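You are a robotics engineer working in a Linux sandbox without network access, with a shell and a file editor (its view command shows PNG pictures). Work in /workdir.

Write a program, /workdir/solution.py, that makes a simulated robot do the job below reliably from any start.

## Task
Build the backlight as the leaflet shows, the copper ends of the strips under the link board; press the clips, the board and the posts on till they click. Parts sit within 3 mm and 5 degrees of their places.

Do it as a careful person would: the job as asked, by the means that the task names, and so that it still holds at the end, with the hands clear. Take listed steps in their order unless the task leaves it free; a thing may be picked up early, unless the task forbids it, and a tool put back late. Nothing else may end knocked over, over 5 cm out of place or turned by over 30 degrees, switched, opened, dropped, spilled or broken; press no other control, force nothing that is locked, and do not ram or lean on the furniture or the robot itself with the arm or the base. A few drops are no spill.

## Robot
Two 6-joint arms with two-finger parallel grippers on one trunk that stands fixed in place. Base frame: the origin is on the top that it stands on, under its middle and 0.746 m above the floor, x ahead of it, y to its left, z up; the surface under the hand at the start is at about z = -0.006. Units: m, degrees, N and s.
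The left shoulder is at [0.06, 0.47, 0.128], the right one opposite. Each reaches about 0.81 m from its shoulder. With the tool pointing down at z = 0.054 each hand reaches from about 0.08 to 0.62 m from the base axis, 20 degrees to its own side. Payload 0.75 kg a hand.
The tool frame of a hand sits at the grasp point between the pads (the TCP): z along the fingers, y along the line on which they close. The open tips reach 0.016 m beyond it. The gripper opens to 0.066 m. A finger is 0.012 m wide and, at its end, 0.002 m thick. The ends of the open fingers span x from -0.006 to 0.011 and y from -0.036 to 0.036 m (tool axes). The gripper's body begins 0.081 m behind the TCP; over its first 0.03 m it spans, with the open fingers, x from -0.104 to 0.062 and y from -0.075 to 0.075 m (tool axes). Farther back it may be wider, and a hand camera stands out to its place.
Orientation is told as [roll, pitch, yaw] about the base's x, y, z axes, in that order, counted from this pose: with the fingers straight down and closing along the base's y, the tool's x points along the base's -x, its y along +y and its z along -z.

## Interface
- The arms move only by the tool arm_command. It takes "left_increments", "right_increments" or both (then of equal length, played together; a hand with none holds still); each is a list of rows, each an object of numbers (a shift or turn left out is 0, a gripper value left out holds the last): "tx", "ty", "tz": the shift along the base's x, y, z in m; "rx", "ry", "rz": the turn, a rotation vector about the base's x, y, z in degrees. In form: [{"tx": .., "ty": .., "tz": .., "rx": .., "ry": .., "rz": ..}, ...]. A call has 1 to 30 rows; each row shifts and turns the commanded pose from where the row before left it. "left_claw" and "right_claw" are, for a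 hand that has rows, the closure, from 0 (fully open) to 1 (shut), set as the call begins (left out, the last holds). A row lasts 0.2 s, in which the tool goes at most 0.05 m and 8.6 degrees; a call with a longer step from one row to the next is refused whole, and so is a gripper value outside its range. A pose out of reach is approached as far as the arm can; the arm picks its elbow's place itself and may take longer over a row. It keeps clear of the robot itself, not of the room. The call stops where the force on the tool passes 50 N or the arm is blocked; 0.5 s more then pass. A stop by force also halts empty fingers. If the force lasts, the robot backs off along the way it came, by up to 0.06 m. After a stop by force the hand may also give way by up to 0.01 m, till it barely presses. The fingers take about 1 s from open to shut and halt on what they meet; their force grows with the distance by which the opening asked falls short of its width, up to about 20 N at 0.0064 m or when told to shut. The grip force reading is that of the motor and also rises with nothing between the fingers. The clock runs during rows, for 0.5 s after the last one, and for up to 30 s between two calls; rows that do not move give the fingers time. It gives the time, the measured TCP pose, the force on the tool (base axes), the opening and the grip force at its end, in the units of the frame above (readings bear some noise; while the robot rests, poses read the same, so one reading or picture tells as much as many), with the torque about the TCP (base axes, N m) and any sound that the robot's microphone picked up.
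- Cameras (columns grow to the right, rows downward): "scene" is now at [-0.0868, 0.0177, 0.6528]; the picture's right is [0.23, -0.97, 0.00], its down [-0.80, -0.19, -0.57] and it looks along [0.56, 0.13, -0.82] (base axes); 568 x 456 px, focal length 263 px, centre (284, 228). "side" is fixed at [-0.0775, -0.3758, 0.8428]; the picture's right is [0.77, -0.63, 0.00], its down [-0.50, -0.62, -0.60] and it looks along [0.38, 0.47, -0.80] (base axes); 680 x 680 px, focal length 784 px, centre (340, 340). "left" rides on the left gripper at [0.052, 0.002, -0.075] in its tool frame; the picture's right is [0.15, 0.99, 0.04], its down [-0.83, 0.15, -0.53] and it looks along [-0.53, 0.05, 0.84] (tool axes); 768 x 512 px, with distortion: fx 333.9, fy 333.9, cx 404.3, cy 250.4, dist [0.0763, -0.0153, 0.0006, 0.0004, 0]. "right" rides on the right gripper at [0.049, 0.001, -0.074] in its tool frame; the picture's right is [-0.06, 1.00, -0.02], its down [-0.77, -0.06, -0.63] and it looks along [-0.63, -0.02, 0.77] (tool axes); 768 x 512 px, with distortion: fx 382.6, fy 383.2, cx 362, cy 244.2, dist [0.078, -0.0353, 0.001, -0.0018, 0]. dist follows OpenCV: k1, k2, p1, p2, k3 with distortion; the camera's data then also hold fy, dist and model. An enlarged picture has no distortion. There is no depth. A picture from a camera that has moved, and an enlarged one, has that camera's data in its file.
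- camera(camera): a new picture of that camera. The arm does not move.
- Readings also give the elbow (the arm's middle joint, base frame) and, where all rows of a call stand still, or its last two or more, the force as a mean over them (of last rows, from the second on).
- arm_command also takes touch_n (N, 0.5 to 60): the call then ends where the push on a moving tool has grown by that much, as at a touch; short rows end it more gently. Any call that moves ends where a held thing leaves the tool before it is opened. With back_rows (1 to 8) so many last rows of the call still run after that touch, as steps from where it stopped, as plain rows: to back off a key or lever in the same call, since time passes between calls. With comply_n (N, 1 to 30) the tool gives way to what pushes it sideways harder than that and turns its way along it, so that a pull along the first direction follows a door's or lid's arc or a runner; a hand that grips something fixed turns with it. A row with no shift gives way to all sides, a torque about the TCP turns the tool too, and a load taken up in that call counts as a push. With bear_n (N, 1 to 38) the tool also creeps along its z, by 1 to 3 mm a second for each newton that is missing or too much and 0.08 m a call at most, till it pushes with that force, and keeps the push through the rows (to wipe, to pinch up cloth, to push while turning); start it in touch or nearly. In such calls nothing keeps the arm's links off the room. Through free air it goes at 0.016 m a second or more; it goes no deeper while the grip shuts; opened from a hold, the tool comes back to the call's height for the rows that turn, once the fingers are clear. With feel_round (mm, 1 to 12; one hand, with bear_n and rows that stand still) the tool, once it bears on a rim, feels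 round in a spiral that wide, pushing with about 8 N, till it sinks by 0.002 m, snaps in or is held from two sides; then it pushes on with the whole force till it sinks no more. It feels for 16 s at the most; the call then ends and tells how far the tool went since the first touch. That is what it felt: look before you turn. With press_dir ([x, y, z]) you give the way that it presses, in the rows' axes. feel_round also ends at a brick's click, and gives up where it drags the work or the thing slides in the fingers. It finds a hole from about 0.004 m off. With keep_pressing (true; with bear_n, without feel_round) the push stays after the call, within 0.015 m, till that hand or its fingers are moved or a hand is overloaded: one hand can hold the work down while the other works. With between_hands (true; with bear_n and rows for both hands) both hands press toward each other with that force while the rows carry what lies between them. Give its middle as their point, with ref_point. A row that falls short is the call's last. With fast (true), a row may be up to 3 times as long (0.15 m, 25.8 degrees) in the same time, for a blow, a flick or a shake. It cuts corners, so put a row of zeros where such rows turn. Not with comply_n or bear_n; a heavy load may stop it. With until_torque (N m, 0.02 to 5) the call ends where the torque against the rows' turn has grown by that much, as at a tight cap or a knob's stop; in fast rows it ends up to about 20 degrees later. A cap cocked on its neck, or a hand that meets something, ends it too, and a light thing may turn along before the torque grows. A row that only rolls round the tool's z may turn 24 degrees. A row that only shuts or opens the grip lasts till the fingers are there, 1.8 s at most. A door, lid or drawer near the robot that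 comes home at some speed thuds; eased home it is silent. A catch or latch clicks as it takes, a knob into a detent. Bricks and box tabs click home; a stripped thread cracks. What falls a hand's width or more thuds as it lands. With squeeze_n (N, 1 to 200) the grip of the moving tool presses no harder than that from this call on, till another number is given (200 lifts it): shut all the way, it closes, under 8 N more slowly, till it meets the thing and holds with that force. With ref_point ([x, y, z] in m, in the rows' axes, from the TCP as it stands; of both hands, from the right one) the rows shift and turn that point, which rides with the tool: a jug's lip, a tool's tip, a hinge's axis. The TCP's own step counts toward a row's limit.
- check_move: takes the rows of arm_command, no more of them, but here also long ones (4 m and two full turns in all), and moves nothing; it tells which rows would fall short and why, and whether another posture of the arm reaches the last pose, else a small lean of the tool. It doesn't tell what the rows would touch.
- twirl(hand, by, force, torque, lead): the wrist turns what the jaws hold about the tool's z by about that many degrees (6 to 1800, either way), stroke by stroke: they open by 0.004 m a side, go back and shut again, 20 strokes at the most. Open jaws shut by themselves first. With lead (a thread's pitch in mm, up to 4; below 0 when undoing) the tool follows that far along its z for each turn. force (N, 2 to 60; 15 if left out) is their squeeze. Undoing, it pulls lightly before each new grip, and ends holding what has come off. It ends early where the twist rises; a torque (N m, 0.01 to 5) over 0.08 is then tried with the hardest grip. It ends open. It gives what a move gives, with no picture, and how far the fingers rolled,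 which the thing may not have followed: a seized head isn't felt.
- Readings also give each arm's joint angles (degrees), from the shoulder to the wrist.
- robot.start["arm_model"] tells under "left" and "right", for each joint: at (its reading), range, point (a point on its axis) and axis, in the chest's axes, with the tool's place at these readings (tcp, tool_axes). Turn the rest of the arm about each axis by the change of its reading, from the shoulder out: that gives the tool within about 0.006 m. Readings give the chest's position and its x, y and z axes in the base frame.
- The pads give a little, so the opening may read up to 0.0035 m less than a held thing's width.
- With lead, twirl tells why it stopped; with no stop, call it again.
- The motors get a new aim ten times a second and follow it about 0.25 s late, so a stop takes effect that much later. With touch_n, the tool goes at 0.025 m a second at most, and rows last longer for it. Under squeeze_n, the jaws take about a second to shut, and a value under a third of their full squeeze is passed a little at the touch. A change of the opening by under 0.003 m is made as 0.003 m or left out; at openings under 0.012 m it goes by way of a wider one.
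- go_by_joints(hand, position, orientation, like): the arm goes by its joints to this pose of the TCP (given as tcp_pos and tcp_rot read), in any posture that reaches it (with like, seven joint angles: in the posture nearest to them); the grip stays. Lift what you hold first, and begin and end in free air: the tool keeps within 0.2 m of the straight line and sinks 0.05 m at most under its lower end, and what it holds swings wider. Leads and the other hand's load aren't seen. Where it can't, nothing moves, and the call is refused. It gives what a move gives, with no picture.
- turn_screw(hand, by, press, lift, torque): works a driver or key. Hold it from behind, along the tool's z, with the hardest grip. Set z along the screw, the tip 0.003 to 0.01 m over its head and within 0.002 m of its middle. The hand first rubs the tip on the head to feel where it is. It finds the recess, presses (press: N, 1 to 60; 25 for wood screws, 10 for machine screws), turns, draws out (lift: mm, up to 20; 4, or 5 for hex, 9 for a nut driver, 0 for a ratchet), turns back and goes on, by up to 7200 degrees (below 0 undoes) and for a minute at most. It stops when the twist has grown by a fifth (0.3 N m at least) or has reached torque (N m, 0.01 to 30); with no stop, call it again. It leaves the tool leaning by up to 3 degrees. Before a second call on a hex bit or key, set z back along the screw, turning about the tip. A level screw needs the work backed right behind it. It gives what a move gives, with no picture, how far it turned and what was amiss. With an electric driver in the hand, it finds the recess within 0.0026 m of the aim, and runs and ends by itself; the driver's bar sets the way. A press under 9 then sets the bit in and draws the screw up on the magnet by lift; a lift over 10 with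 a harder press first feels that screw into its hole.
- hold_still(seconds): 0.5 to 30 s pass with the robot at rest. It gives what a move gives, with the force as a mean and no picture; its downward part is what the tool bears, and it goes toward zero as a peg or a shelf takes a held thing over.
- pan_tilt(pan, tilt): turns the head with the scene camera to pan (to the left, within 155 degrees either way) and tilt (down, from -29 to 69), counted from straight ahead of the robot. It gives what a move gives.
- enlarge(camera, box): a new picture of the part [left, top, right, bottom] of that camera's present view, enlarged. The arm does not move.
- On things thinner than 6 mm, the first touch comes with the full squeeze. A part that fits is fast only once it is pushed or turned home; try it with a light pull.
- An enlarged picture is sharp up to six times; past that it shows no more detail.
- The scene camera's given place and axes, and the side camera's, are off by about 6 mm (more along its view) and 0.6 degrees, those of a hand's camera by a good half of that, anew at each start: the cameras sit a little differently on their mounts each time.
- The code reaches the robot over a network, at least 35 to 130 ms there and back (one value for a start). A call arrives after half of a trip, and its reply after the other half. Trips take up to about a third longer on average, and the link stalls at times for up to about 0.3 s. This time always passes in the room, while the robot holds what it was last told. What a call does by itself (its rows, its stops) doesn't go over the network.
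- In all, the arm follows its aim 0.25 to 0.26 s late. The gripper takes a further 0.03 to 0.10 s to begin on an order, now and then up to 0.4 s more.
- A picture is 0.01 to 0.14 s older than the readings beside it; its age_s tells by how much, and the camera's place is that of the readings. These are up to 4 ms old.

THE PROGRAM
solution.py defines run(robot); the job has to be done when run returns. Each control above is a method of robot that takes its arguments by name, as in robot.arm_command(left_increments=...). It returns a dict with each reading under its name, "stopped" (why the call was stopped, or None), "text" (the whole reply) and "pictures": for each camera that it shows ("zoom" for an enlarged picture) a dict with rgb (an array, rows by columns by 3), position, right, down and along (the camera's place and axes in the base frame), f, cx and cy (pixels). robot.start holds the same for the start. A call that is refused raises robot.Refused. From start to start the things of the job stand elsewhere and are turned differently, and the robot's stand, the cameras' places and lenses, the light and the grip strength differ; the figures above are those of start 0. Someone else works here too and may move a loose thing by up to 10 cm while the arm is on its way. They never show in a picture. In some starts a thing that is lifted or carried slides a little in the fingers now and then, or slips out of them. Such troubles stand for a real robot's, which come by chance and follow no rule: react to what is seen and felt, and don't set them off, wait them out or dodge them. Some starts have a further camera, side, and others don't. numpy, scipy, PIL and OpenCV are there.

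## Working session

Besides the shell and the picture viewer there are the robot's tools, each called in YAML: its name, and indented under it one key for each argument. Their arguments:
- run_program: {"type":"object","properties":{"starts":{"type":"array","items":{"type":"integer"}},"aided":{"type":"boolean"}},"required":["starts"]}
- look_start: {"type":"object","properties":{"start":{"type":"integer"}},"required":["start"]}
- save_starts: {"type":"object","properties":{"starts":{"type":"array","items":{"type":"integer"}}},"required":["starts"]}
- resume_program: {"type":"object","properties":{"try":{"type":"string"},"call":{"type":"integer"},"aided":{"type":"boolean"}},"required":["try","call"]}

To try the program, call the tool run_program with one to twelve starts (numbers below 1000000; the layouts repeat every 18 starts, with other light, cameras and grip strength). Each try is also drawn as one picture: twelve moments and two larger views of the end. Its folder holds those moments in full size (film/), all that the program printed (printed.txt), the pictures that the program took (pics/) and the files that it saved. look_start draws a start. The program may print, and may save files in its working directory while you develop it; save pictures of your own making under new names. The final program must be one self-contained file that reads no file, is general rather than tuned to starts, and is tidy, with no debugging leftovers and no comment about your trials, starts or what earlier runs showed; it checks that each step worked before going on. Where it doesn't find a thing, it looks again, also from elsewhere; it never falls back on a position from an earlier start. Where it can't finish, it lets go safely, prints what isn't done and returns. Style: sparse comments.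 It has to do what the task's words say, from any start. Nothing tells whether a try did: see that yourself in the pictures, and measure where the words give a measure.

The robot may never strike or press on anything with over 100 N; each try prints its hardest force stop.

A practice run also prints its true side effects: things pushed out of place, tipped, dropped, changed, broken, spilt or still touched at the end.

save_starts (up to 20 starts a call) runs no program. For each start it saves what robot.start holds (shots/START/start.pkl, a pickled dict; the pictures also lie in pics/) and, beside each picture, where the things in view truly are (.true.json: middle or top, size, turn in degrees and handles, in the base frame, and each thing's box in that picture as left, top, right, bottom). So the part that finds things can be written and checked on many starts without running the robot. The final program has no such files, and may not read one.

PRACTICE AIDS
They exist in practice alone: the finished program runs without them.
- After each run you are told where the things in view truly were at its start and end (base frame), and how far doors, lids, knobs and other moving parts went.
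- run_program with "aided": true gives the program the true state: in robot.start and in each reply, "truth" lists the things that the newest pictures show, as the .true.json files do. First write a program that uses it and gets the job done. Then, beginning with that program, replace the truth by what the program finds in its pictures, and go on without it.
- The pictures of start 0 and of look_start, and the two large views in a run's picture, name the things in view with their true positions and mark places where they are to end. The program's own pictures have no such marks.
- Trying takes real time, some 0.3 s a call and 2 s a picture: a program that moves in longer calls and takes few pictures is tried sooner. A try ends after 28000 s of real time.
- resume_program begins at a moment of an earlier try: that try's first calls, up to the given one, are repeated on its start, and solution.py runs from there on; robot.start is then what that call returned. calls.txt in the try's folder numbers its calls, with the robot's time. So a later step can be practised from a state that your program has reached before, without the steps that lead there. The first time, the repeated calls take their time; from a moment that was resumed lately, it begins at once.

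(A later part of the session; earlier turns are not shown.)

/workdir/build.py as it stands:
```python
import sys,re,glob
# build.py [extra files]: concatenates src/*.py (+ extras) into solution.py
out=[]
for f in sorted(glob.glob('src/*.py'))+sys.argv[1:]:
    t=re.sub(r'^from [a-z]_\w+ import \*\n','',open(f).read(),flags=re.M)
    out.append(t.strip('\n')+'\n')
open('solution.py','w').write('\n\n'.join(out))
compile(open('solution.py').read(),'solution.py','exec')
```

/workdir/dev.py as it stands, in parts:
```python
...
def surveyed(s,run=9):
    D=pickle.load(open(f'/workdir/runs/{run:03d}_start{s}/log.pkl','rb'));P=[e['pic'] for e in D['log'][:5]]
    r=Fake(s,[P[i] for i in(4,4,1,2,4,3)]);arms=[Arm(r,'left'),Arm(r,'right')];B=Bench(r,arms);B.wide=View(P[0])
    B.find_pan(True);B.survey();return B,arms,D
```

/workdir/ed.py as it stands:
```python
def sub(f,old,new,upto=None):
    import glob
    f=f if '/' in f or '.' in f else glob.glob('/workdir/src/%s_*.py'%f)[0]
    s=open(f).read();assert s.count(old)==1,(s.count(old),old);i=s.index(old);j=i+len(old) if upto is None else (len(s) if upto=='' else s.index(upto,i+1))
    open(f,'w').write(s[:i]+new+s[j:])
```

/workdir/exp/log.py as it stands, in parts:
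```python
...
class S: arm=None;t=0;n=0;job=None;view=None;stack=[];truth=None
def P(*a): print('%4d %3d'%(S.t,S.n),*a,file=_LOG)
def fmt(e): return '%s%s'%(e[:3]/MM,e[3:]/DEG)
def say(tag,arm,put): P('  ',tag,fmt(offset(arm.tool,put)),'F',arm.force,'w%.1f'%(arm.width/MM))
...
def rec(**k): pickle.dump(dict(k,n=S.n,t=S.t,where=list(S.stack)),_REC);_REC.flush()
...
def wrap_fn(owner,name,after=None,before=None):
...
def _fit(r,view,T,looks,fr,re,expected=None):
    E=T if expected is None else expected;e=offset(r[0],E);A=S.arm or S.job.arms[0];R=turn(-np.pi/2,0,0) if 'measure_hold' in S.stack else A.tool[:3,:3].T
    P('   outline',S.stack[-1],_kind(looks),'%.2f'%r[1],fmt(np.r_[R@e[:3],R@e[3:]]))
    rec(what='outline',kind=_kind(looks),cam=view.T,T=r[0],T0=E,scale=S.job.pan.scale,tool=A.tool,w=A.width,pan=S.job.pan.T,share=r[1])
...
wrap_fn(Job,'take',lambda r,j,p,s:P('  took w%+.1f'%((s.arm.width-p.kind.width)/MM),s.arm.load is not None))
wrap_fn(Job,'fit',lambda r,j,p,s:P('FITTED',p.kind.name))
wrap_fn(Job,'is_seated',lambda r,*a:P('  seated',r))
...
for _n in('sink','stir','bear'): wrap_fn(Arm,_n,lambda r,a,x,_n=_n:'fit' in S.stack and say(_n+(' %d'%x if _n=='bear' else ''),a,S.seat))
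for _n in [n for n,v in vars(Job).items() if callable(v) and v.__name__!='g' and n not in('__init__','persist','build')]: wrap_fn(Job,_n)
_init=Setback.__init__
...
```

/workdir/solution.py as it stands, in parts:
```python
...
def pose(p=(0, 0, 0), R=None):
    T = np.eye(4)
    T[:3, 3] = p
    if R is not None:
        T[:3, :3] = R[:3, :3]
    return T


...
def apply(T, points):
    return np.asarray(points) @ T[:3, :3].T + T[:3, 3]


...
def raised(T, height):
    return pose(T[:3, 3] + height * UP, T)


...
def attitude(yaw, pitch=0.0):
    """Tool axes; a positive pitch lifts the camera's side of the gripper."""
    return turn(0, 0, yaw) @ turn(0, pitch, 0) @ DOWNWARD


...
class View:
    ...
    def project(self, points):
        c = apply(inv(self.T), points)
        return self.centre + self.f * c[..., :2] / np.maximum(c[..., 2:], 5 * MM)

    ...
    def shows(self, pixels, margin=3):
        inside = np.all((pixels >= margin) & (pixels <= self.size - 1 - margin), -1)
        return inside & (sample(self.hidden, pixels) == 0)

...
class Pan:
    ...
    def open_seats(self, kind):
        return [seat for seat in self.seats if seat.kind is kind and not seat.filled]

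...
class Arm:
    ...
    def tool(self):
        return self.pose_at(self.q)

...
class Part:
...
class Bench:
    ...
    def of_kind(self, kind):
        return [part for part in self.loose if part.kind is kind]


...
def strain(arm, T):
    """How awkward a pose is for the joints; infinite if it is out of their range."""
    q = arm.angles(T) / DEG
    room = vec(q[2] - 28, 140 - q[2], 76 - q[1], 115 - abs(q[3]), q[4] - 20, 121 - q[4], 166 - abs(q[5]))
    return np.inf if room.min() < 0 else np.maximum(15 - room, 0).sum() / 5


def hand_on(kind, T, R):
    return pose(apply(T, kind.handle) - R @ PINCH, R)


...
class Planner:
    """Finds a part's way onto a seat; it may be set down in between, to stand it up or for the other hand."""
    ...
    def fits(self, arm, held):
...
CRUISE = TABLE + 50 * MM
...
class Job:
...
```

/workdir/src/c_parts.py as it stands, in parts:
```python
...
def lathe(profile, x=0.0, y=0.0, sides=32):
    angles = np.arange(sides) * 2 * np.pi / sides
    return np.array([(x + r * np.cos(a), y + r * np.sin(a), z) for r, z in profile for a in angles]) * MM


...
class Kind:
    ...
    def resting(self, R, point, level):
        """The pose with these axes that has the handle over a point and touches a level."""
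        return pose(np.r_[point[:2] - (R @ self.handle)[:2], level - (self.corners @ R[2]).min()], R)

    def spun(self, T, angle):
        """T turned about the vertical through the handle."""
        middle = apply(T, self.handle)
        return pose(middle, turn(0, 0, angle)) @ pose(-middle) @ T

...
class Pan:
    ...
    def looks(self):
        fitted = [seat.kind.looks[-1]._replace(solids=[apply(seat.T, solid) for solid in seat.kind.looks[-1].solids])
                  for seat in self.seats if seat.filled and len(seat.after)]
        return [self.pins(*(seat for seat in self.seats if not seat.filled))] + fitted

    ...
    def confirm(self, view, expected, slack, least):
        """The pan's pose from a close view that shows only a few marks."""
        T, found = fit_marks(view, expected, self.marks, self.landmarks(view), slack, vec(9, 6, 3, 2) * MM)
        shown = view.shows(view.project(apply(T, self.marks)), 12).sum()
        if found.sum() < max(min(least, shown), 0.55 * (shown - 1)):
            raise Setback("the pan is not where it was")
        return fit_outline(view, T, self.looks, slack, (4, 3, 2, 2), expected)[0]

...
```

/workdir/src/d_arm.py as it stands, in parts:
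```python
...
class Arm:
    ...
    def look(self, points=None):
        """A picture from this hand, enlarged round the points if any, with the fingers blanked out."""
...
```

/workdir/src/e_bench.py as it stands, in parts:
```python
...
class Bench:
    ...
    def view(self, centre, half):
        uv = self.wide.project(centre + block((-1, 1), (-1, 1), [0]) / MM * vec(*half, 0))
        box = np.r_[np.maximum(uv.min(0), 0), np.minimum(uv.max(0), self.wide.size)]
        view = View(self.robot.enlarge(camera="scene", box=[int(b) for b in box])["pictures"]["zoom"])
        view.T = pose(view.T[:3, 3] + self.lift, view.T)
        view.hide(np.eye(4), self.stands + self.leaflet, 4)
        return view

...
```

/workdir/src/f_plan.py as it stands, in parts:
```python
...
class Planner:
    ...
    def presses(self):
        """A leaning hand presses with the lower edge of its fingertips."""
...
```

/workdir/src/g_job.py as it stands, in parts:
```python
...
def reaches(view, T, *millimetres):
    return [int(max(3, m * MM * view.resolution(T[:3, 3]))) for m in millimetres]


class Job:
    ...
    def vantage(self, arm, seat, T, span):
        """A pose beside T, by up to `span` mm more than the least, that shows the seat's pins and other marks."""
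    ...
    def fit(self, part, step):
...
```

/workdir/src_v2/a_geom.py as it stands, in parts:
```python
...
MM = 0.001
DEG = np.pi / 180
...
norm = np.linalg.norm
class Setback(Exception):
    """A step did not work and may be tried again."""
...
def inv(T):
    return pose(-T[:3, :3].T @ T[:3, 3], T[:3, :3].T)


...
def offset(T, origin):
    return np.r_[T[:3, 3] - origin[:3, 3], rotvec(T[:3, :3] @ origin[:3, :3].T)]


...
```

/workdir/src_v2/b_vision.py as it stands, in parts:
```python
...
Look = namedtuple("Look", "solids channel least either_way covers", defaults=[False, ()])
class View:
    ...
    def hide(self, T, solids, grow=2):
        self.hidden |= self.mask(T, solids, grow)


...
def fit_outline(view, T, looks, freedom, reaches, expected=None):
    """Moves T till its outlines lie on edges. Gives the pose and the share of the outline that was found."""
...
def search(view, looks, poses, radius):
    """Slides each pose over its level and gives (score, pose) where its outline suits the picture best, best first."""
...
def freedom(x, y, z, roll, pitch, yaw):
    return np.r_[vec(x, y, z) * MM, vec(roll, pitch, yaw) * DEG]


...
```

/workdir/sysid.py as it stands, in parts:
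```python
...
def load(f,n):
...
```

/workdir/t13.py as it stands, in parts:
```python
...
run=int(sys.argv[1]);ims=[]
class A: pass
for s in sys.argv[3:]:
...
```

View /workdir/v/a.png

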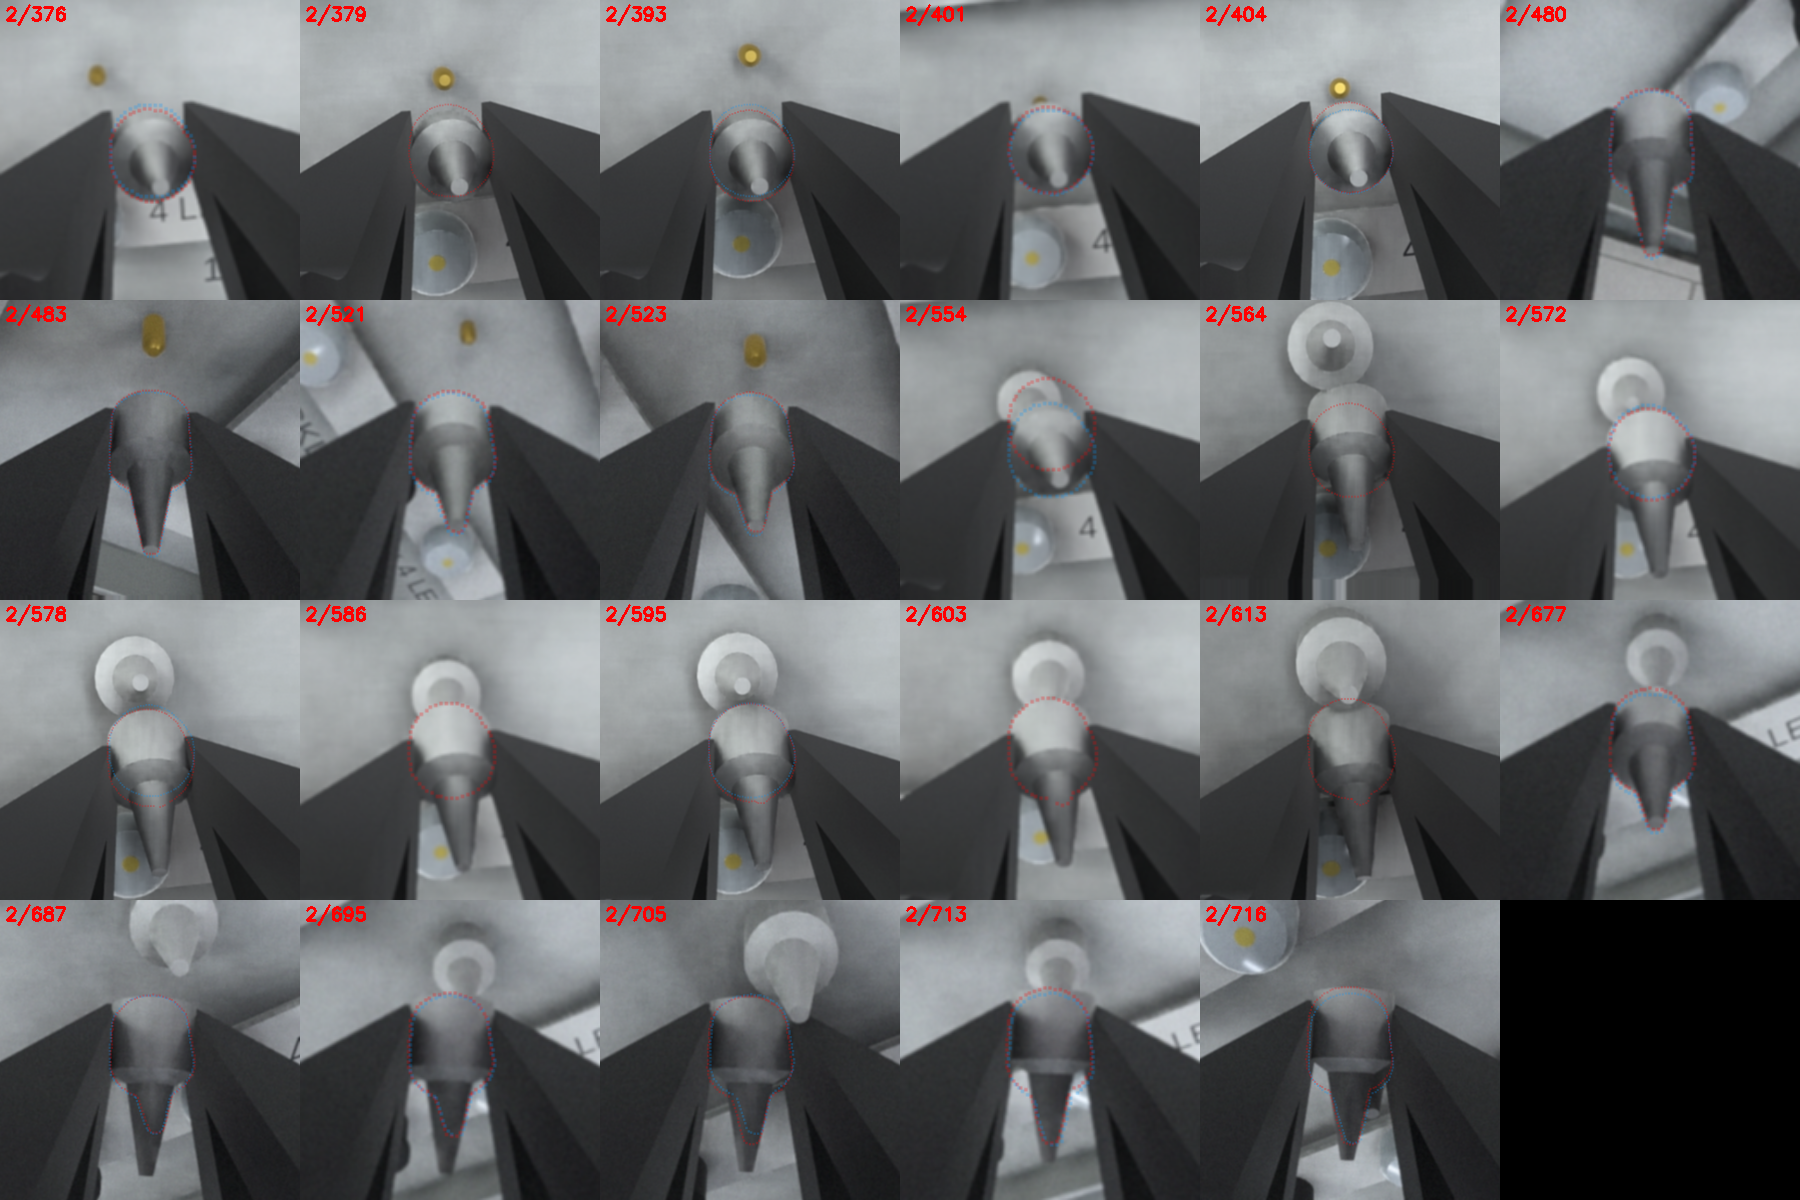

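```bash
cd /workdir && cat > /tmp/p.py <<'EOF'
from ed import sub
sub('c','''    post = [Look([lathe([(7, 0), (7, 11.4)]), lathe([(4.3, 11.4), (1.2, 28)])], "white", 0.04, True)]
''','''    cone = lathe([(4.3, 11.4), (1.2, 28)])
    post = [Look(solids, "white", 0.04, True) for solids in (
        [lathe([(7, 0), (7, 11.4)]), cone], [lathe([(6.9, 11.4)]), cone], [cone], [lathe([(1.2, 28)])])]
''')
sub('c','''        self.solids = [solid for look in self.looks for solid in look.solids]
''','''        self.silhouette = self.looks[:1] if self.round else self.looks
        self.solids = [solid for look in self.silhouette for solid in look.solids]
''')
sub('e','search(view, kind.looks, self.guesses','search(view, kind.silhouette, self.guesses')
sub('g','search(view, kind.looks, [kind.spun(part.T','search(view, kind.silhouette, [kind.spun(part.T')
sub('g','search(view, kind.looks, [kind.resting(R','search(view, kind.silhouette, [kind.resting(R')
sub('g','part.T, _ = fit_outline(view, T, kind.looks','part.T, _ = fit_outline(view, T, kind.silhouette')
sub('g','        spins = np.arange(-2, 3) * (8','''        spins = np.arange(-7, 8) * (1 if kind.name == "strip" else 7) * DEG
        _, slipped = search(view, kind.looks, [kind.spun(expected, spin) for spin in spins], 6 * MM)[0]
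        roll = 0.5 if kind.round else 2
        (T, share), (other, other_share) = (
            fit_outline(view, start, kind.looks, slack, reaches(view, start, 1.2, 0.8, 0.5, 0.5), expected)
            for start, slack in ((expected, freedom(0.5, 0.3, 0.3, roll, roll, 1.5)),
                                 (slipped, freedom(3, 1, 0.3, roll, roll, 20))))
        if other_share > share + 0.12:
            T, share = other, other_share
''',upto='        view.hide(T, kind.solids, 3)')
sub('g','''        seat.failures += 1
''','''        if norm(offset(step.T @ inv(arm.held), step.tool)[3:]) > 7 * DEG:
            return
        seat.failures += 1
''')
sub('g','''        if not kind.round:
            pan = self.pan.confirm(''','''        if norm(offset(pan @ place @ inv(arm.held), hover)[3:]) > 9 * DEG:
            raise Setback(f"the {kind.name} has turned in the fingers")
        if not kind.round:
            pan = self.pan.confirm(''')
EOF
python3 -c "exec(open('/tmp/p.py').read())"
sed -i 's/^class A: pass/class A: pass\n_f=g_job.fit_outline;SH=[]\ndef f(*a,**k):\n    r=_f(*a,**k);SH.append(round(float(r[1]),2));return r\ng_job.fit_outline=f/; s/else .REJ.)/else "REJ",SH[-2:])/' t13.py
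time python3 t13.py 11 post 2
```

```text
2 376 fit pitch 17 [ -0.7  -0.1  -0.1] [  0.1   0.5   0.0]  [0.65, 0.43]
2 379 aim pitch 17 [ -0.9  -0.1  -0.1] [  0.1   0.2   0.0]  [0.65, 0.42]
2 393 aim pitch 17 [ -0.9  -0.1  -0.2] [  0.1   0.1   0.0]  [0.68, 0.39]
2 401 fit pitch 24 [  0.1  -0.0   0.0] [ -0.1   0.0  -0.0]  [0.51, 0.4]
2 404 aim pitch 24 [ -0.1  -0.1   0.1] [ -0.2  -1.0  -0.1]  [0.6, 0.42]
2 480 fit pitch -16 [  0.4  -0.0   0.1] [ -0.4  -0.3   0.1]  [0.75, 0.56]
2 483 aim pitch -16 [  0.3  -0.0   0.4] [ -0.2   0.6   0.1]  [0.73, 0.73]
2 521 fit pitch 0 [  0.6   0.1   0.1] [  0.0  -0.0   0.0]  [0.7, 0.43]
2 523 aim pitch 0 [  0.5   0.0   0.1] [  0.3  -0.0  -0.0]  [0.68, 0.45]
2 554 fit pitch 15 [  0.3   0.0   0.0] [  0.1  -0.5   0.0]  [0.57, 0.54]
2 564 aim pitch 15 [  0.0   0.0   0.0] [  0.0   0.0   0.0] REJ [0.28, 0.4]
2 572 fit pitch 16 [ -3.2  -0.5   0.3] [ -0.8  39.9   0.3]  [0.59, 0.79]
2 578 aim pitch 16 [ -3.5  -0.3   1.2] [ -0.3  35.9   0.1]  [0.31, 0.69]
2 586 fit pitch 13 [ -1.9   0.0  -0.3] [ -0.4  35.3   0.2]  [0.48, 0.9]
2 595 aim pitch 13 [  0.0   0.0   0.0] [  0.0   0.0   0.0] REJ [0.4, 0.44]
2 603 fit pitch 8 [ -1.6   0.0   0.5] [ -0.5  29.8   0.2]  [0.26, 0.86]
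2 613 aim pitch 8 [ -2.1   0.2   0.8] [ -0.9  42.2   0.6]  [0.27, 0.72]
2 677 fit pitch 1 [  0.6   0.0   0.1] [  0.1   0.2   0.0]  [0.75, 0.74]
2 687 aim pitch 1 [  0.6   0.0  -1.2] [ -0.6  43.2   0.6]  [0.43, 0.9]
2 695 fit pitch -0 [ -2.7   0.1   2.8] [  0.0  54.0  -0.1]  [0.4, 0.92]
2 705 aim pitch -0 [  0.1  -0.1  -0.1] [ -0.3  45.4   0.2]  [0.45, 0.87]
2 713 fit pitch -4 [  0.7   0.2   2.5] [  0.1  43.2  -0.1]  [0.46, 0.88]
2 716 aim pitch -4 [  0.9   0.2   2.3] [ -0.0  43.6   0.1]  [0.4, 0.81]
real	0m2.569s
user	0m2.615s
sys	0m0.148s
```

View /workdir/v/a.png

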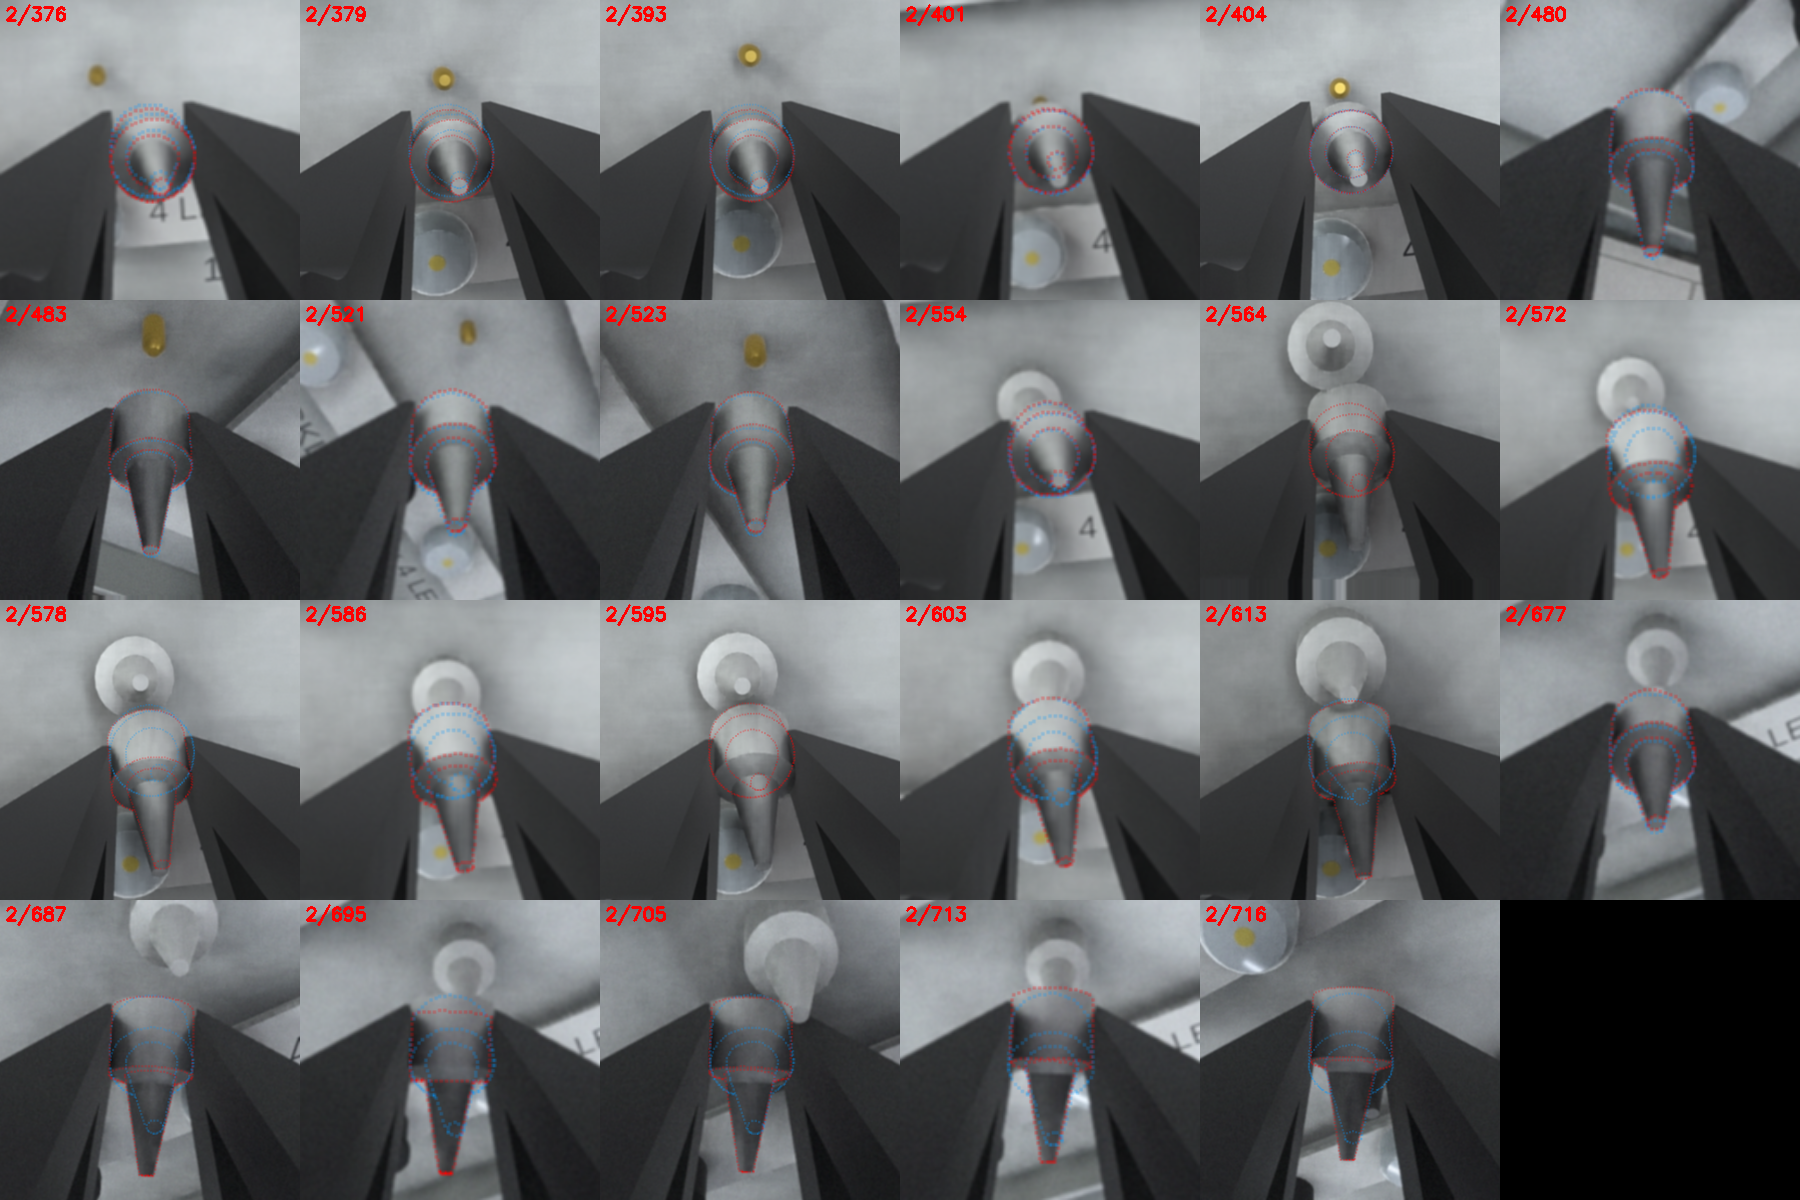

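```bash
cd /workdir && cat > /tmp/p.py <<'EOF'
from ed import sub
sub('g','        _, slipped = search(view','''        roll = 0.5 if kind.round else 2

        def refined(start, *slack):
            return fit_outline(view, start, kind.looks, freedom(*slack), reaches(view, start, 1.5, 1, 0.7, 0.5), expected)

        T, share = refined(expected, 0.5, 0.3, 0.3, roll, roll, 1.5)
        slips = search(view, kind.looks, [kind.spun(expected, spin) for spin in spins], 6 * MM)[:6]
        other, other_share = max((refined(start, 2, 0.7, 0.3, roll, roll, 20) for _, start in slips), key=lambda fit: fit[1])
        if other_share > share + 0.1:
''',upto='            T, share = other, other_share')
EOF
python3 -c "exec(open('/tmp/p.py').read())"
sed -i 's/SH\[-2:\]/SH[-7],max(SH[-6:])/' t13.py
python3 t13.py 11 post 2 | head -16;  python3 t13.py 11 clip 1 2 3 7 | awk 'NR%2'; cp v/a.png v/b.png; python3 t13.py 11 strip 1 2 3 4 5 7| awk 'NR<22 || NR>26'; cp v/a.png v/c.png;  python3 t13.py 11 board 2 3 | head -8
```

```text
2 376 fit pitch 17 [ -0.8  -0.1  -0.1] [  0.0   0.4   0.0]  0.66 0.67
2 379 aim pitch 17 [ -0.9  -0.1  -0.1] [  0.1   0.2   0.0]  0.65 0.64
2 393 aim pitch 17 [ -0.9  -0.1  -0.2] [  0.1   0.1   0.0]  0.68 0.69
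2 401 fit pitch 24 [  0.6  -0.0  -0.1] [  0.1   8.1   0.0]  0.51 0.66
2 404 aim pitch 24 [ -0.1  -0.1   0.1] [ -0.2  -1.0  -0.1]  0.6 0.68
2 480 fit pitch -16 [  0.4  -0.0   0.1] [ -0.4  -0.3   0.1]  0.75 0.77
2 483 aim pitch -16 [  0.3  -0.0   0.4] [ -0.2   0.7   0.1]  0.73 0.74
2 521 fit pitch 0 [  0.6   0.1   0.1] [  0.1  -0.0   0.0]  0.71 0.71
2 523 aim pitch 0 [  0.5   0.0   0.1] [  0.3  -0.0  -0.0]  0.69 0.47
2 554 fit pitch 15 [  0.3   0.0   0.0] [  0.1  -0.5   0.0]  0.55 0.58
2 564 aim pitch 15 [  0.7  -0.0   1.9] [ -0.9  35.0   0.3]  0.27 0.46
2 572 fit pitch 16 [ -3.0  -0.5  -0.1] [ -0.8  39.4   0.3]  0.58 0.89
2 578 aim pitch 16 [ -3.5  -0.3   1.0] [ -0.3  35.8   0.1]  0.34 0.69
2 586 fit pitch 13 [ -2.0   0.0  -0.1] [ -0.4  35.7   0.2]  0.48 0.9
2 595 aim pitch 13 [ -0.3  -0.0  -0.8] [ -0.3  43.4   0.1]  0.4 0.65
2 603 fit pitch 8 [ -1.7   0.0   0.5] [ -0.5  29.2   0.2]  0.32 0.87
1 141 fit pitch 1 [ -0.4   0.0  -0.2] [ -0.1   1.3   0.0]  1.0 1.0
1 167 fit pitch 1 [ -0.8  -0.0  -0.3] [ -0.0   2.0   0.0]  0.97 0.98
1 204 fit pitch 1 [ -1.1  -0.2  -0.3] [ -0.0   1.5   0.0]  0.57 0.6
1 216 fit pitch 2 [ -0.3  -0.1  -0.1] [ -0.1   7.4   0.0]  0.51 0.62
1 228 fit pitch 2 [ -0.4  -0.0  -0.1] [  0.0   0.9   0.0]  0.59 0.63
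1 240 fit pitch 2 [ -0.4  -0.1  -0.1] [  0.0   0.9   0.0]  0.56 0.64
1 252 fit pitch 2 [ -0.4  -0.0  -0.1] [  0.0   1.1  -0.0]  0.59 0.68
1 264 fit pitch 2 [ -0.3  -0.1  -0.1] [ -0.1   6.1   0.0]  0.56 0.67
1 276 fit pitch 2 [ -0.3  -0.1  -0.1] [ -0.1   8.4   0.0]  0.55 0.66
2 137 fit pitch 1 [  0.2   0.0  -0.0] [ -0.0   0.8  -0.0]  0.97 1.0
2 171 fit pitch 16 [  0.6  -0.1   0.2] [ -0.0  -1.2  -0.0]  1.0 1.0
2 193 fit pitch 16 [ -0.4  -0.0  -0.1] [ -0.0   0.5  -0.0]  1.0 1.0
2 229 fit pitch 0 [ -0.6   0.0  -0.2] [  0.0   0.9  -0.0]  1.0 1.0
2 259 fit pitch -15 [  0.4   0.1   0.1] [  0.0  -0.2  -0.0]  1.0 1.0
2 305 fit pitch 0 [ -0.2   0.0  -0.1] [  0.0   0.5  -0.0]  1.0 1.0
3 136 fit pitch 0 [ -2.7  -0.1  -0.2] [ -0.1  10.7   0.0]  0.63 0.97
3 171 fit pitch 1 [ -0.9  -0.1  -0.2] [ -0.0   1.5   0.0]  1.0 0.97
3 196 fit pitch 15 [ -0.5  -0.1  -0.1] [  0.0   1.0   0.0]  1.0 1.0
3 246 fit pitch 1 [ -0.2   0.0  -0.2] [ -0.0   1.4   0.0]  0.94 1.0
3 284 fit pitch 0 [ -0.6   0.0  -0.2] [  0.0   1.6  -0.0]  1.0 1.0
3 327 fit pitch 1 [ -0.3   0.1  -0.2] [ -0.0   1.5   0.0]  0.97 1.0
7 155 fit pitch 1 [ -2.9  -0.3   0.2] [ -0.1  22.2   0.0]  0.41 0.93
7 205 fit pitch 1 [ -0.9  -0.0  -0.2] [ -0.0   1.2  -0.0]  0.69 0.69
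7 217 fit pitch 1 [ -0.3   0.0  -0.1] [  0.0   0.9   0.0]  0.68 0.69
7 229 fit pitch 2 [ -0.3   0.0  -0.1] [  0.0   1.0   0.0]  0.71 0.71
7 242 fit pitch 2 [ -0.4  -0.0  -0.1] [  0.0   0.9   0.0]  0.56 0.59
7 254 fit pitch 1 [ -0.5  -0.0  -0.0] [ -0.0   6.6   0.0]  0.54 0.65
7 266 fit pitch 1 [ -0.5  -0.0  -0.0] [ -0.0   7.6   0.0]  0.51 0.62
7 278 fit pitch 1 [ -0.4   0.0  -0.1] [  0.0   0.8   0.0]  0.66 0.65
1 63 fit pitch 1 [ -0.6  -0.0   0.1] [  0.5   0.2  -0.1]  0.74 0.75
1 65 aim pitch 1 [ -0.7   0.1   0.3] [  0.1   0.1  -0.1]  0.86 0.87
1 89 fit pitch -1 [ -0.6  -0.1  -0.0] [ -0.3   0.5   0.2]  0.61 0.61
1 92 aim pitch -1 [ -0.6  -0.1  -0.0] [ -0.4   0.5   0.2]  0.59 0.62
1 118 fit pitch 1 [ -0.5  -0.1   0.1] [  1.2   0.2   0.1]  0.61 0.65
1 120 aim pitch 1 [ -0.6   0.1   0.4] [  0.6  -0.0   0.1]  0.84 0.83
2 62 fit pitch 2 [ -0.2   0.0   0.1] [  0.6   0.5  -0.1]  0.73 0.74
2 65 aim pitch 2 [ -0.2   0.1   0.1] [  0.2   0.5  -0.1]  0.67 0.69
2 85 fit pitch 1 [ -0.3   0.1   0.2] [  0.9   0.3   0.0]  0.6 0.66
2 88 aim pitch 1 [ -0.4   0.3   0.1] [ -0.1   0.3   0.1]  0.74 0.76
2 111 fit pitch 2 [ -0.8   0.1  -0.1] [ -0.8  -0.0  -0.1]  0.56 0.57
2 113 aim pitch 2 [ -0.9   0.1   0.0] [ -0.9  -0.1  -0.1]  0.64 0.66
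3 63 fit pitch 1 [ -0.4   0.1   0.1] [ -0.3   0.1  -0.1]  0.69 0.69
3 66 aim pitch 1 [ -0.4   0.0   0.2] [ -0.0   0.1  -0.1]  0.85 0.85
3 88 fit pitch 1 [ -0.8  -0.0   0.1] [  0.5   0.1  -0.0]  0.82 0.82
3 90 aim pitch 1 [ -0.8   0.0   0.2] [  0.5   0.1  -0.1]  0.91 0.9
3 112 fit pitch 1 [ -0.5   0.0   0.2] [  0.3   0.1   0.2]  0.89 0.89
3 115 aim pitch 1 [ -0.5   0.0   0.2] [  0.2   0.1   0.2]  0.89 0.89
4 62 fit pitch 2 [ -0.3   0.0   0.1] [ -0.0   0.3   0.0]  0.54 0.54
4 72 fit pitch 2 [ -0.4   0.0   0.1] [ -0.1   0.3  -0.0]  0.55 0.56
4 82 fit pitch 2 [ -0.4   0.0   0.0] [ -0.1   0.3  -0.1]  0.54 0.54
5 62 fit pitch 0 [ -0.3   0.0   0.4] [  0.5   0.1   0.0]  0.82 0.81
5 65 aim pitch 0 [ -0.4   0.0   0.5] [  0.3   0.1   0.0]  0.89 0.89
5 89 fit pitch -1 [ -1.0   0.0   0.1] [ -0.9  -0.2   0.2]  0.77 0.78
5 91 aim pitch -1 [ -1.0   0.1   0.1] [ -1.1  -0.2   0.2]  0.9 0.89
5 110 fit pitch 0 [ -1.4   0.0   0.3] [  0.1  -0.8  -0.1]  0.9 0.91
5 112 aim pitch 0 [ -1.4   0.0   0.3] [  0.1  -0.8  -0.1]  0.85 0.87
7 63 fit pitch 1 [ -0.5   0.0  -0.2] [ -0.1  -0.1  -0.1]  0.63 0.66
7 65 aim pitch 1 [ -0.5  -0.1  -0.3] [  0.2  -0.0  -0.1]  0.68 0.69
7 90 fit pitch 1 [ -0.3   0.1  -0.0] [ -0.1   0.2  -0.2]  0.71 0.74
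7 92 aim pitch 1 [ -0.2   0.1  -0.1] [ -0.2   0.2  -0.2]  0.71 0.73
7 114 fit pitch 1 [ -0.6   0.2  -0.0] [ -0.5   0.1  -0.1]  0.64 0.64
7 118 aim pitch 1 [ -0.6   0.3  -0.0] [ -0.7   0.1  -0.1]  0.52 0.64
7 128 fit pitch 1 [ -0.7   0.2  -0.0] [ -0.6   0.1  -0.1]  0.66 0.67
7 131 aim pitch 1 [ -0.7   0.3  -0.0] [ -0.7   0.0  -0.2]  0.62 0.65
2 354 fit pitch -3 [ -0.6  -0.0  -0.3] [ -0.8  -2.3  -0.4]  0.94 0.94
2 356 aim pitch -3 [ -0.6  -0.0  -0.4] [ -0.8  -2.0  -0.4]  0.95 0.95
3 375 fit pitch -3 [  0.2   0.0  -1.3] [  1.2  -2.2  -0.2]  0.93 0.94
3 378 aim pitch -3 [  0.1   0.0  -1.2] [  1.3  -1.9  -0.1]  0.92 0.95
3 389 aim pitch -3 [  0.0   0.0  -1.1] [  1.0  -1.9   0.0]  0.95 0.95
3 402 aim pitch -3 [  0.0   0.1  -1.1] [  0.6  -2.1   0.1]  0.95 0.94
3 423 fit pitch -4 [ -1.2  -0.3   0.9] [  0.9  -3.4   0.8]  0.93 0.96
3 427 aim pitch -4 [ -1.0  -0.3   0.6] [  0.8  -3.7   0.8]  0.95 0.95
```

View /workdir/v/a.png

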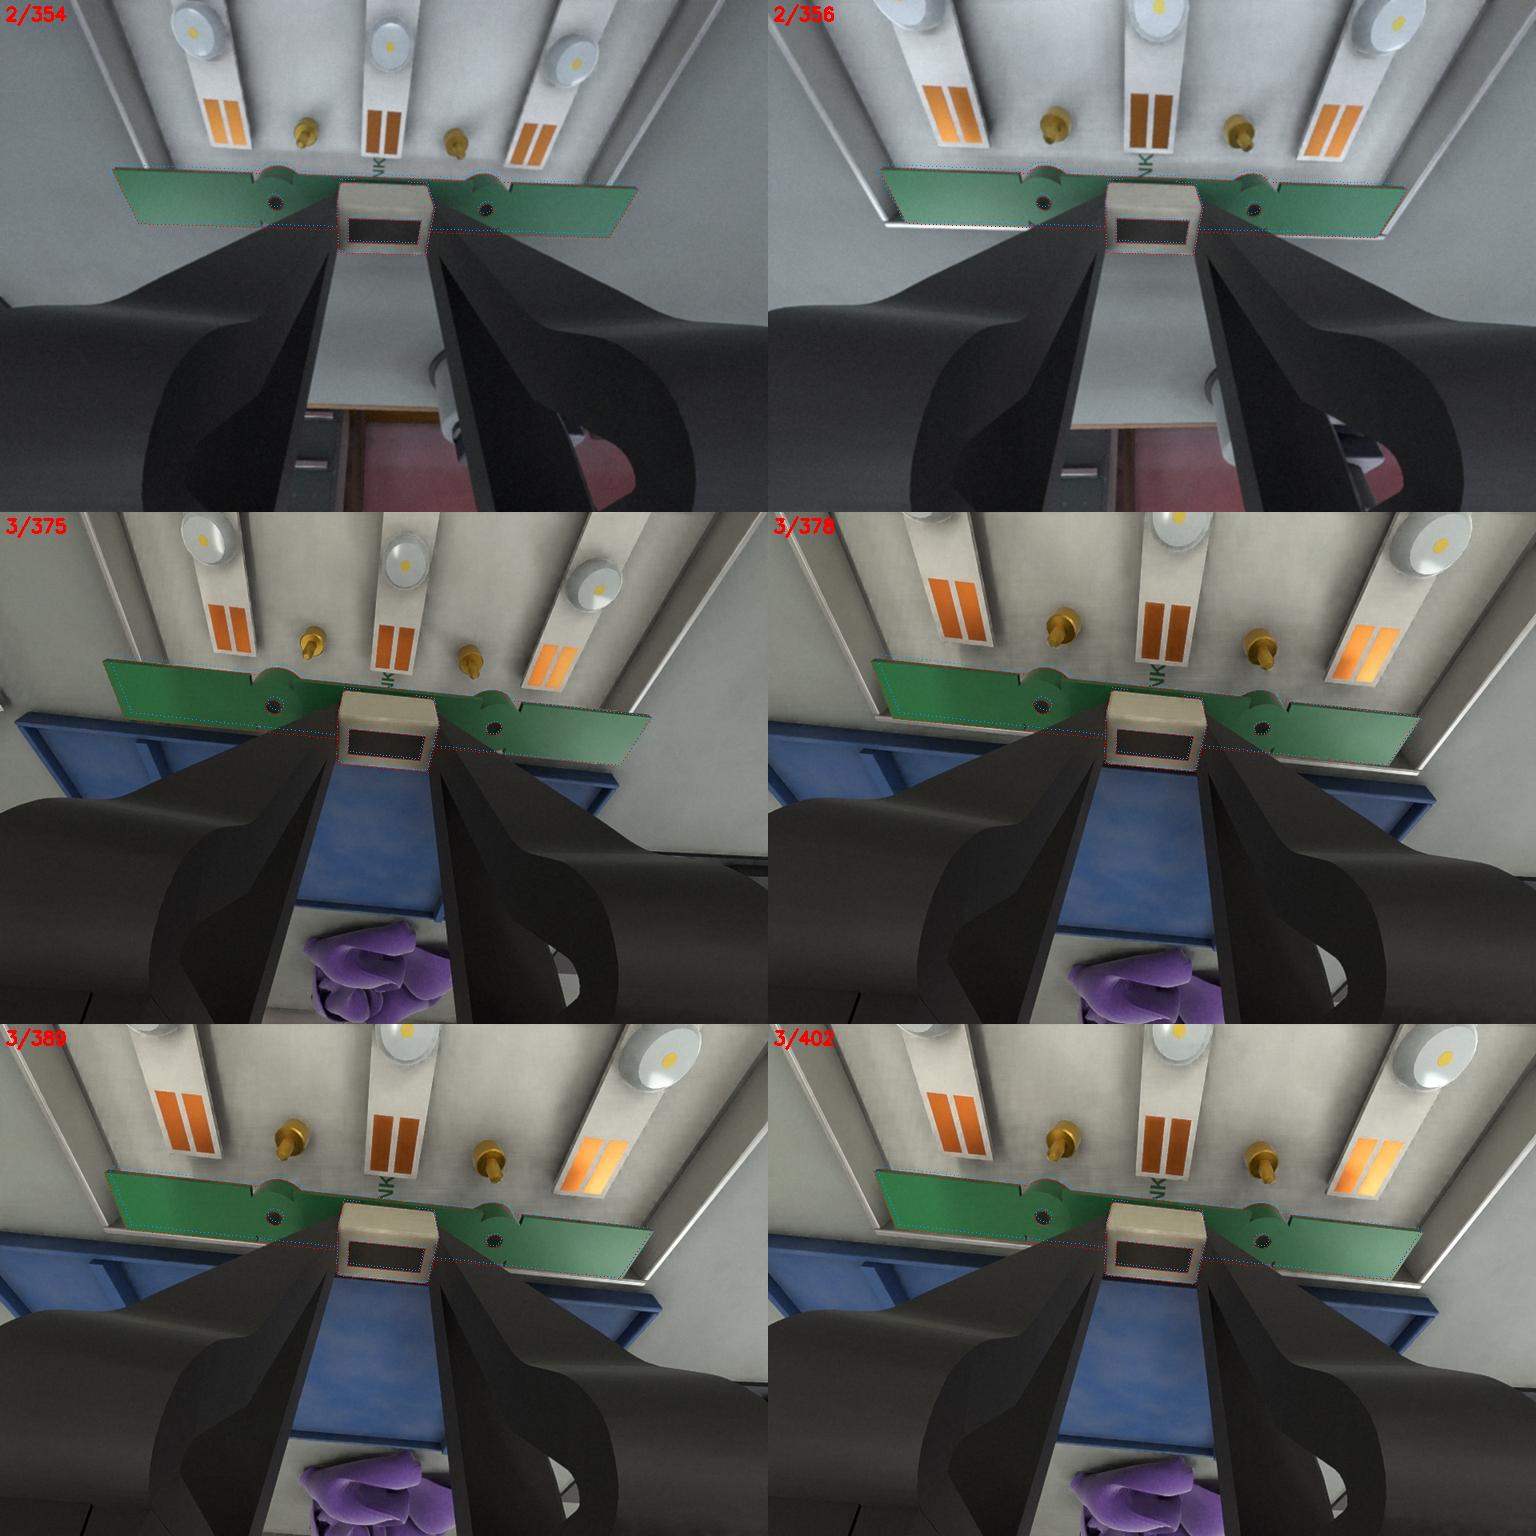

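```bash
cd /workdir && cat > /tmp/p.py <<'EOF'
from ed import sub
sub('exp/log.py',"wrap_fn(Job,'fit',lambda","""wrap_fn(Job,'fit',lambda r,j,p,s:P('FITTED',p.kind.name,s.seat.filled,s.seat.home))
wrap_fn(Job,'secure',lambda r,j,s:P('FITTED secure'),lambda j,s:P('STEP',s.kind.name,0,'secure - pitch 0'))
wrap_fn(Job,'is_seated',lambda r,*a:P('  seated',r))
wrap_fn(Pan,'is_bare',lambda r,*a:P('   bare',r))
wrap_fn(Job,'vantage',lambda r,j,a,s,T,sp:sp and P('   vantage',(inv(T)@r)[:3,3]/MM,'strain %.1f'%strain(a,r)))
wrap_fn(Job,'measure_hold',lambda r,j,a,v:(P('   hold',fmt(offset(a.held@pose(a.load.kind.handle),S.h@pose(a.load.kind.handle))),'%.2f %.2f'%(S.sh[0],max(S.sh[1:]))),rec(what='outline',kind=a.load.kind.name,cam=v.T,T=a.tool@a.held,T0=a.tool@S.h,scale=j.pan.scale)),lambda j,a,v:(setattr(S,'h',a.held),setattr(S,'sh',[])))
wrap_fn(Job,'engage',lambda r,j,a,T,*k:say('engaged %s'%r,a,T))
wrap_fn(Arm,'land',None,lambda a,T:setattr(S,'seat',T))
for _n in('sink','stir','bear'): wrap_fn(Arm,_n,lambda r,a,x,_n=_n:'add' in S.stack and say(_n+(' %d'%x if _n=='bear' else ''),a,S.seat))
""",upto="for _n in [n for n,v in vars(Job)")
sub('exp/log.py',"    E=T if expected is None else expected;","    if 'measure_hold' in S.stack: return S.sh.append(r[1])\n    E=T if expected is None else expected;")
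EOF
python3 -c "exec(open('/tmp/p.py').read())"
cat > exp/e8.py <<'EOF'
_run=run
def run(robot):
    try: _run(robot)
    except Exception: P(traceback.format_exc());print('CRASH')
    print(''.join('x' if s.home else 'o' if s.filled else '.' for s in S.job.pan.seats),' '*2500)
EOF
python3 build.py exp/log.py exp/e8.py && python3 -m pyflakes solution.py 2>&1 | head; cat > t14.py <<'EOF'
from dev import *
B,arms,D=surveyed(4)
j=Job.__new__(Job);j.arms=arms;j.bench=B;j.current=None
for kind in B.pan.kinds:
    part=B.of_kind(kind)[0];pl=Planner(B,part);arm=arms[0]
    arm.load=part;arm.held=inv(hand_on(kind,np.eye(4),attitude(0)));arm.width=kind.width
    for seat in B.pan.open_seats(kind)[:3]:
        c,st=min([o for o in pl.fits(arm,arm.held) if o[1].seat is seat],key=lambda o:o[0]);t=time.time()
        for h,sp in((CRUISE-st.T[2,3],48),(.017,0 if kind.round else 15)):
            T=raised(st.tool,h);P=j.vantage(arm,seat,T,sp);l=arm.lens
            print(kind.name,'%.1f'%c,(inv(T)@P)[:3,3]/MM,l.shows(l.project(apply(inv(P)@B.pan.T,B.pan.marks)),25).sum(),'%.2fs'%(time.time()-t),end=' | ')
        c,st=min(Planner(B,Part(kind,B.pan.T@seat.T)).presses(),key=lambda o:o[0]);print('%.1f'%c,st.arm.name)
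    for s in B.pan.open_seats(kind): s.filled=True
EOF
python3 t14.py
```

```text
python3.13: No module named pyflakes
strip 0.9 [ 37.0 -16.0   0.0] 6 0.02s | strip 0.9 [  4.0   0.0   0.0] 3 0.04s | 2.4 left
strip 0.9 [ 37.0 -16.0   0.0] 5 0.02s | strip 0.9 [ -1.0  -5.0   0.0] 3 0.04s | 2.5 left
strip 0.9 [ 37.0 -16.0   0.0] 4 0.02s | strip 0.9 [  4.0 -15.0   0.0] 3 0.04s | 2.8 left
clip 0.3 [ 21.0 -48.0   0.0] 6 0.02s | clip 0.3 [-11.0   0.0   0.0] 3 0.02s | 2.3 left
clip 0.5 [-11.0   0.0   0.0] 6 0.02s | clip 0.5 [-11.0   0.0   0.0] 5 0.02s | 2.4 left
clip 0.4 [-11.0   0.0   0.0] 6 0.02s | clip 0.4 [-11.0   0.0   0.0] 5 0.02s | 2.7 left
board -0.1 [-11.0 -16.0   0.0] 3 0.02s | board -0.1 [ -6.0   0.0   0.0] 3 0.04s | 2.7 left
post 0.7 [  5.0  -0.0   0.0] 6 0.02s | post 0.7 [-11.0   0.0   0.0] 3 0.02s | 2.6 left
post 0.7 [  5.0  -0.0   0.0] 7 0.02s | post 0.7 [-11.0  -0.0   0.0] 5 0.02s | 2.4 left
post 0.7 [  5.0  -0.0   0.0] 9 0.02s | post 0.7 [-11.0  -0.0   0.0] 6 0.02s | 2.6 left
```

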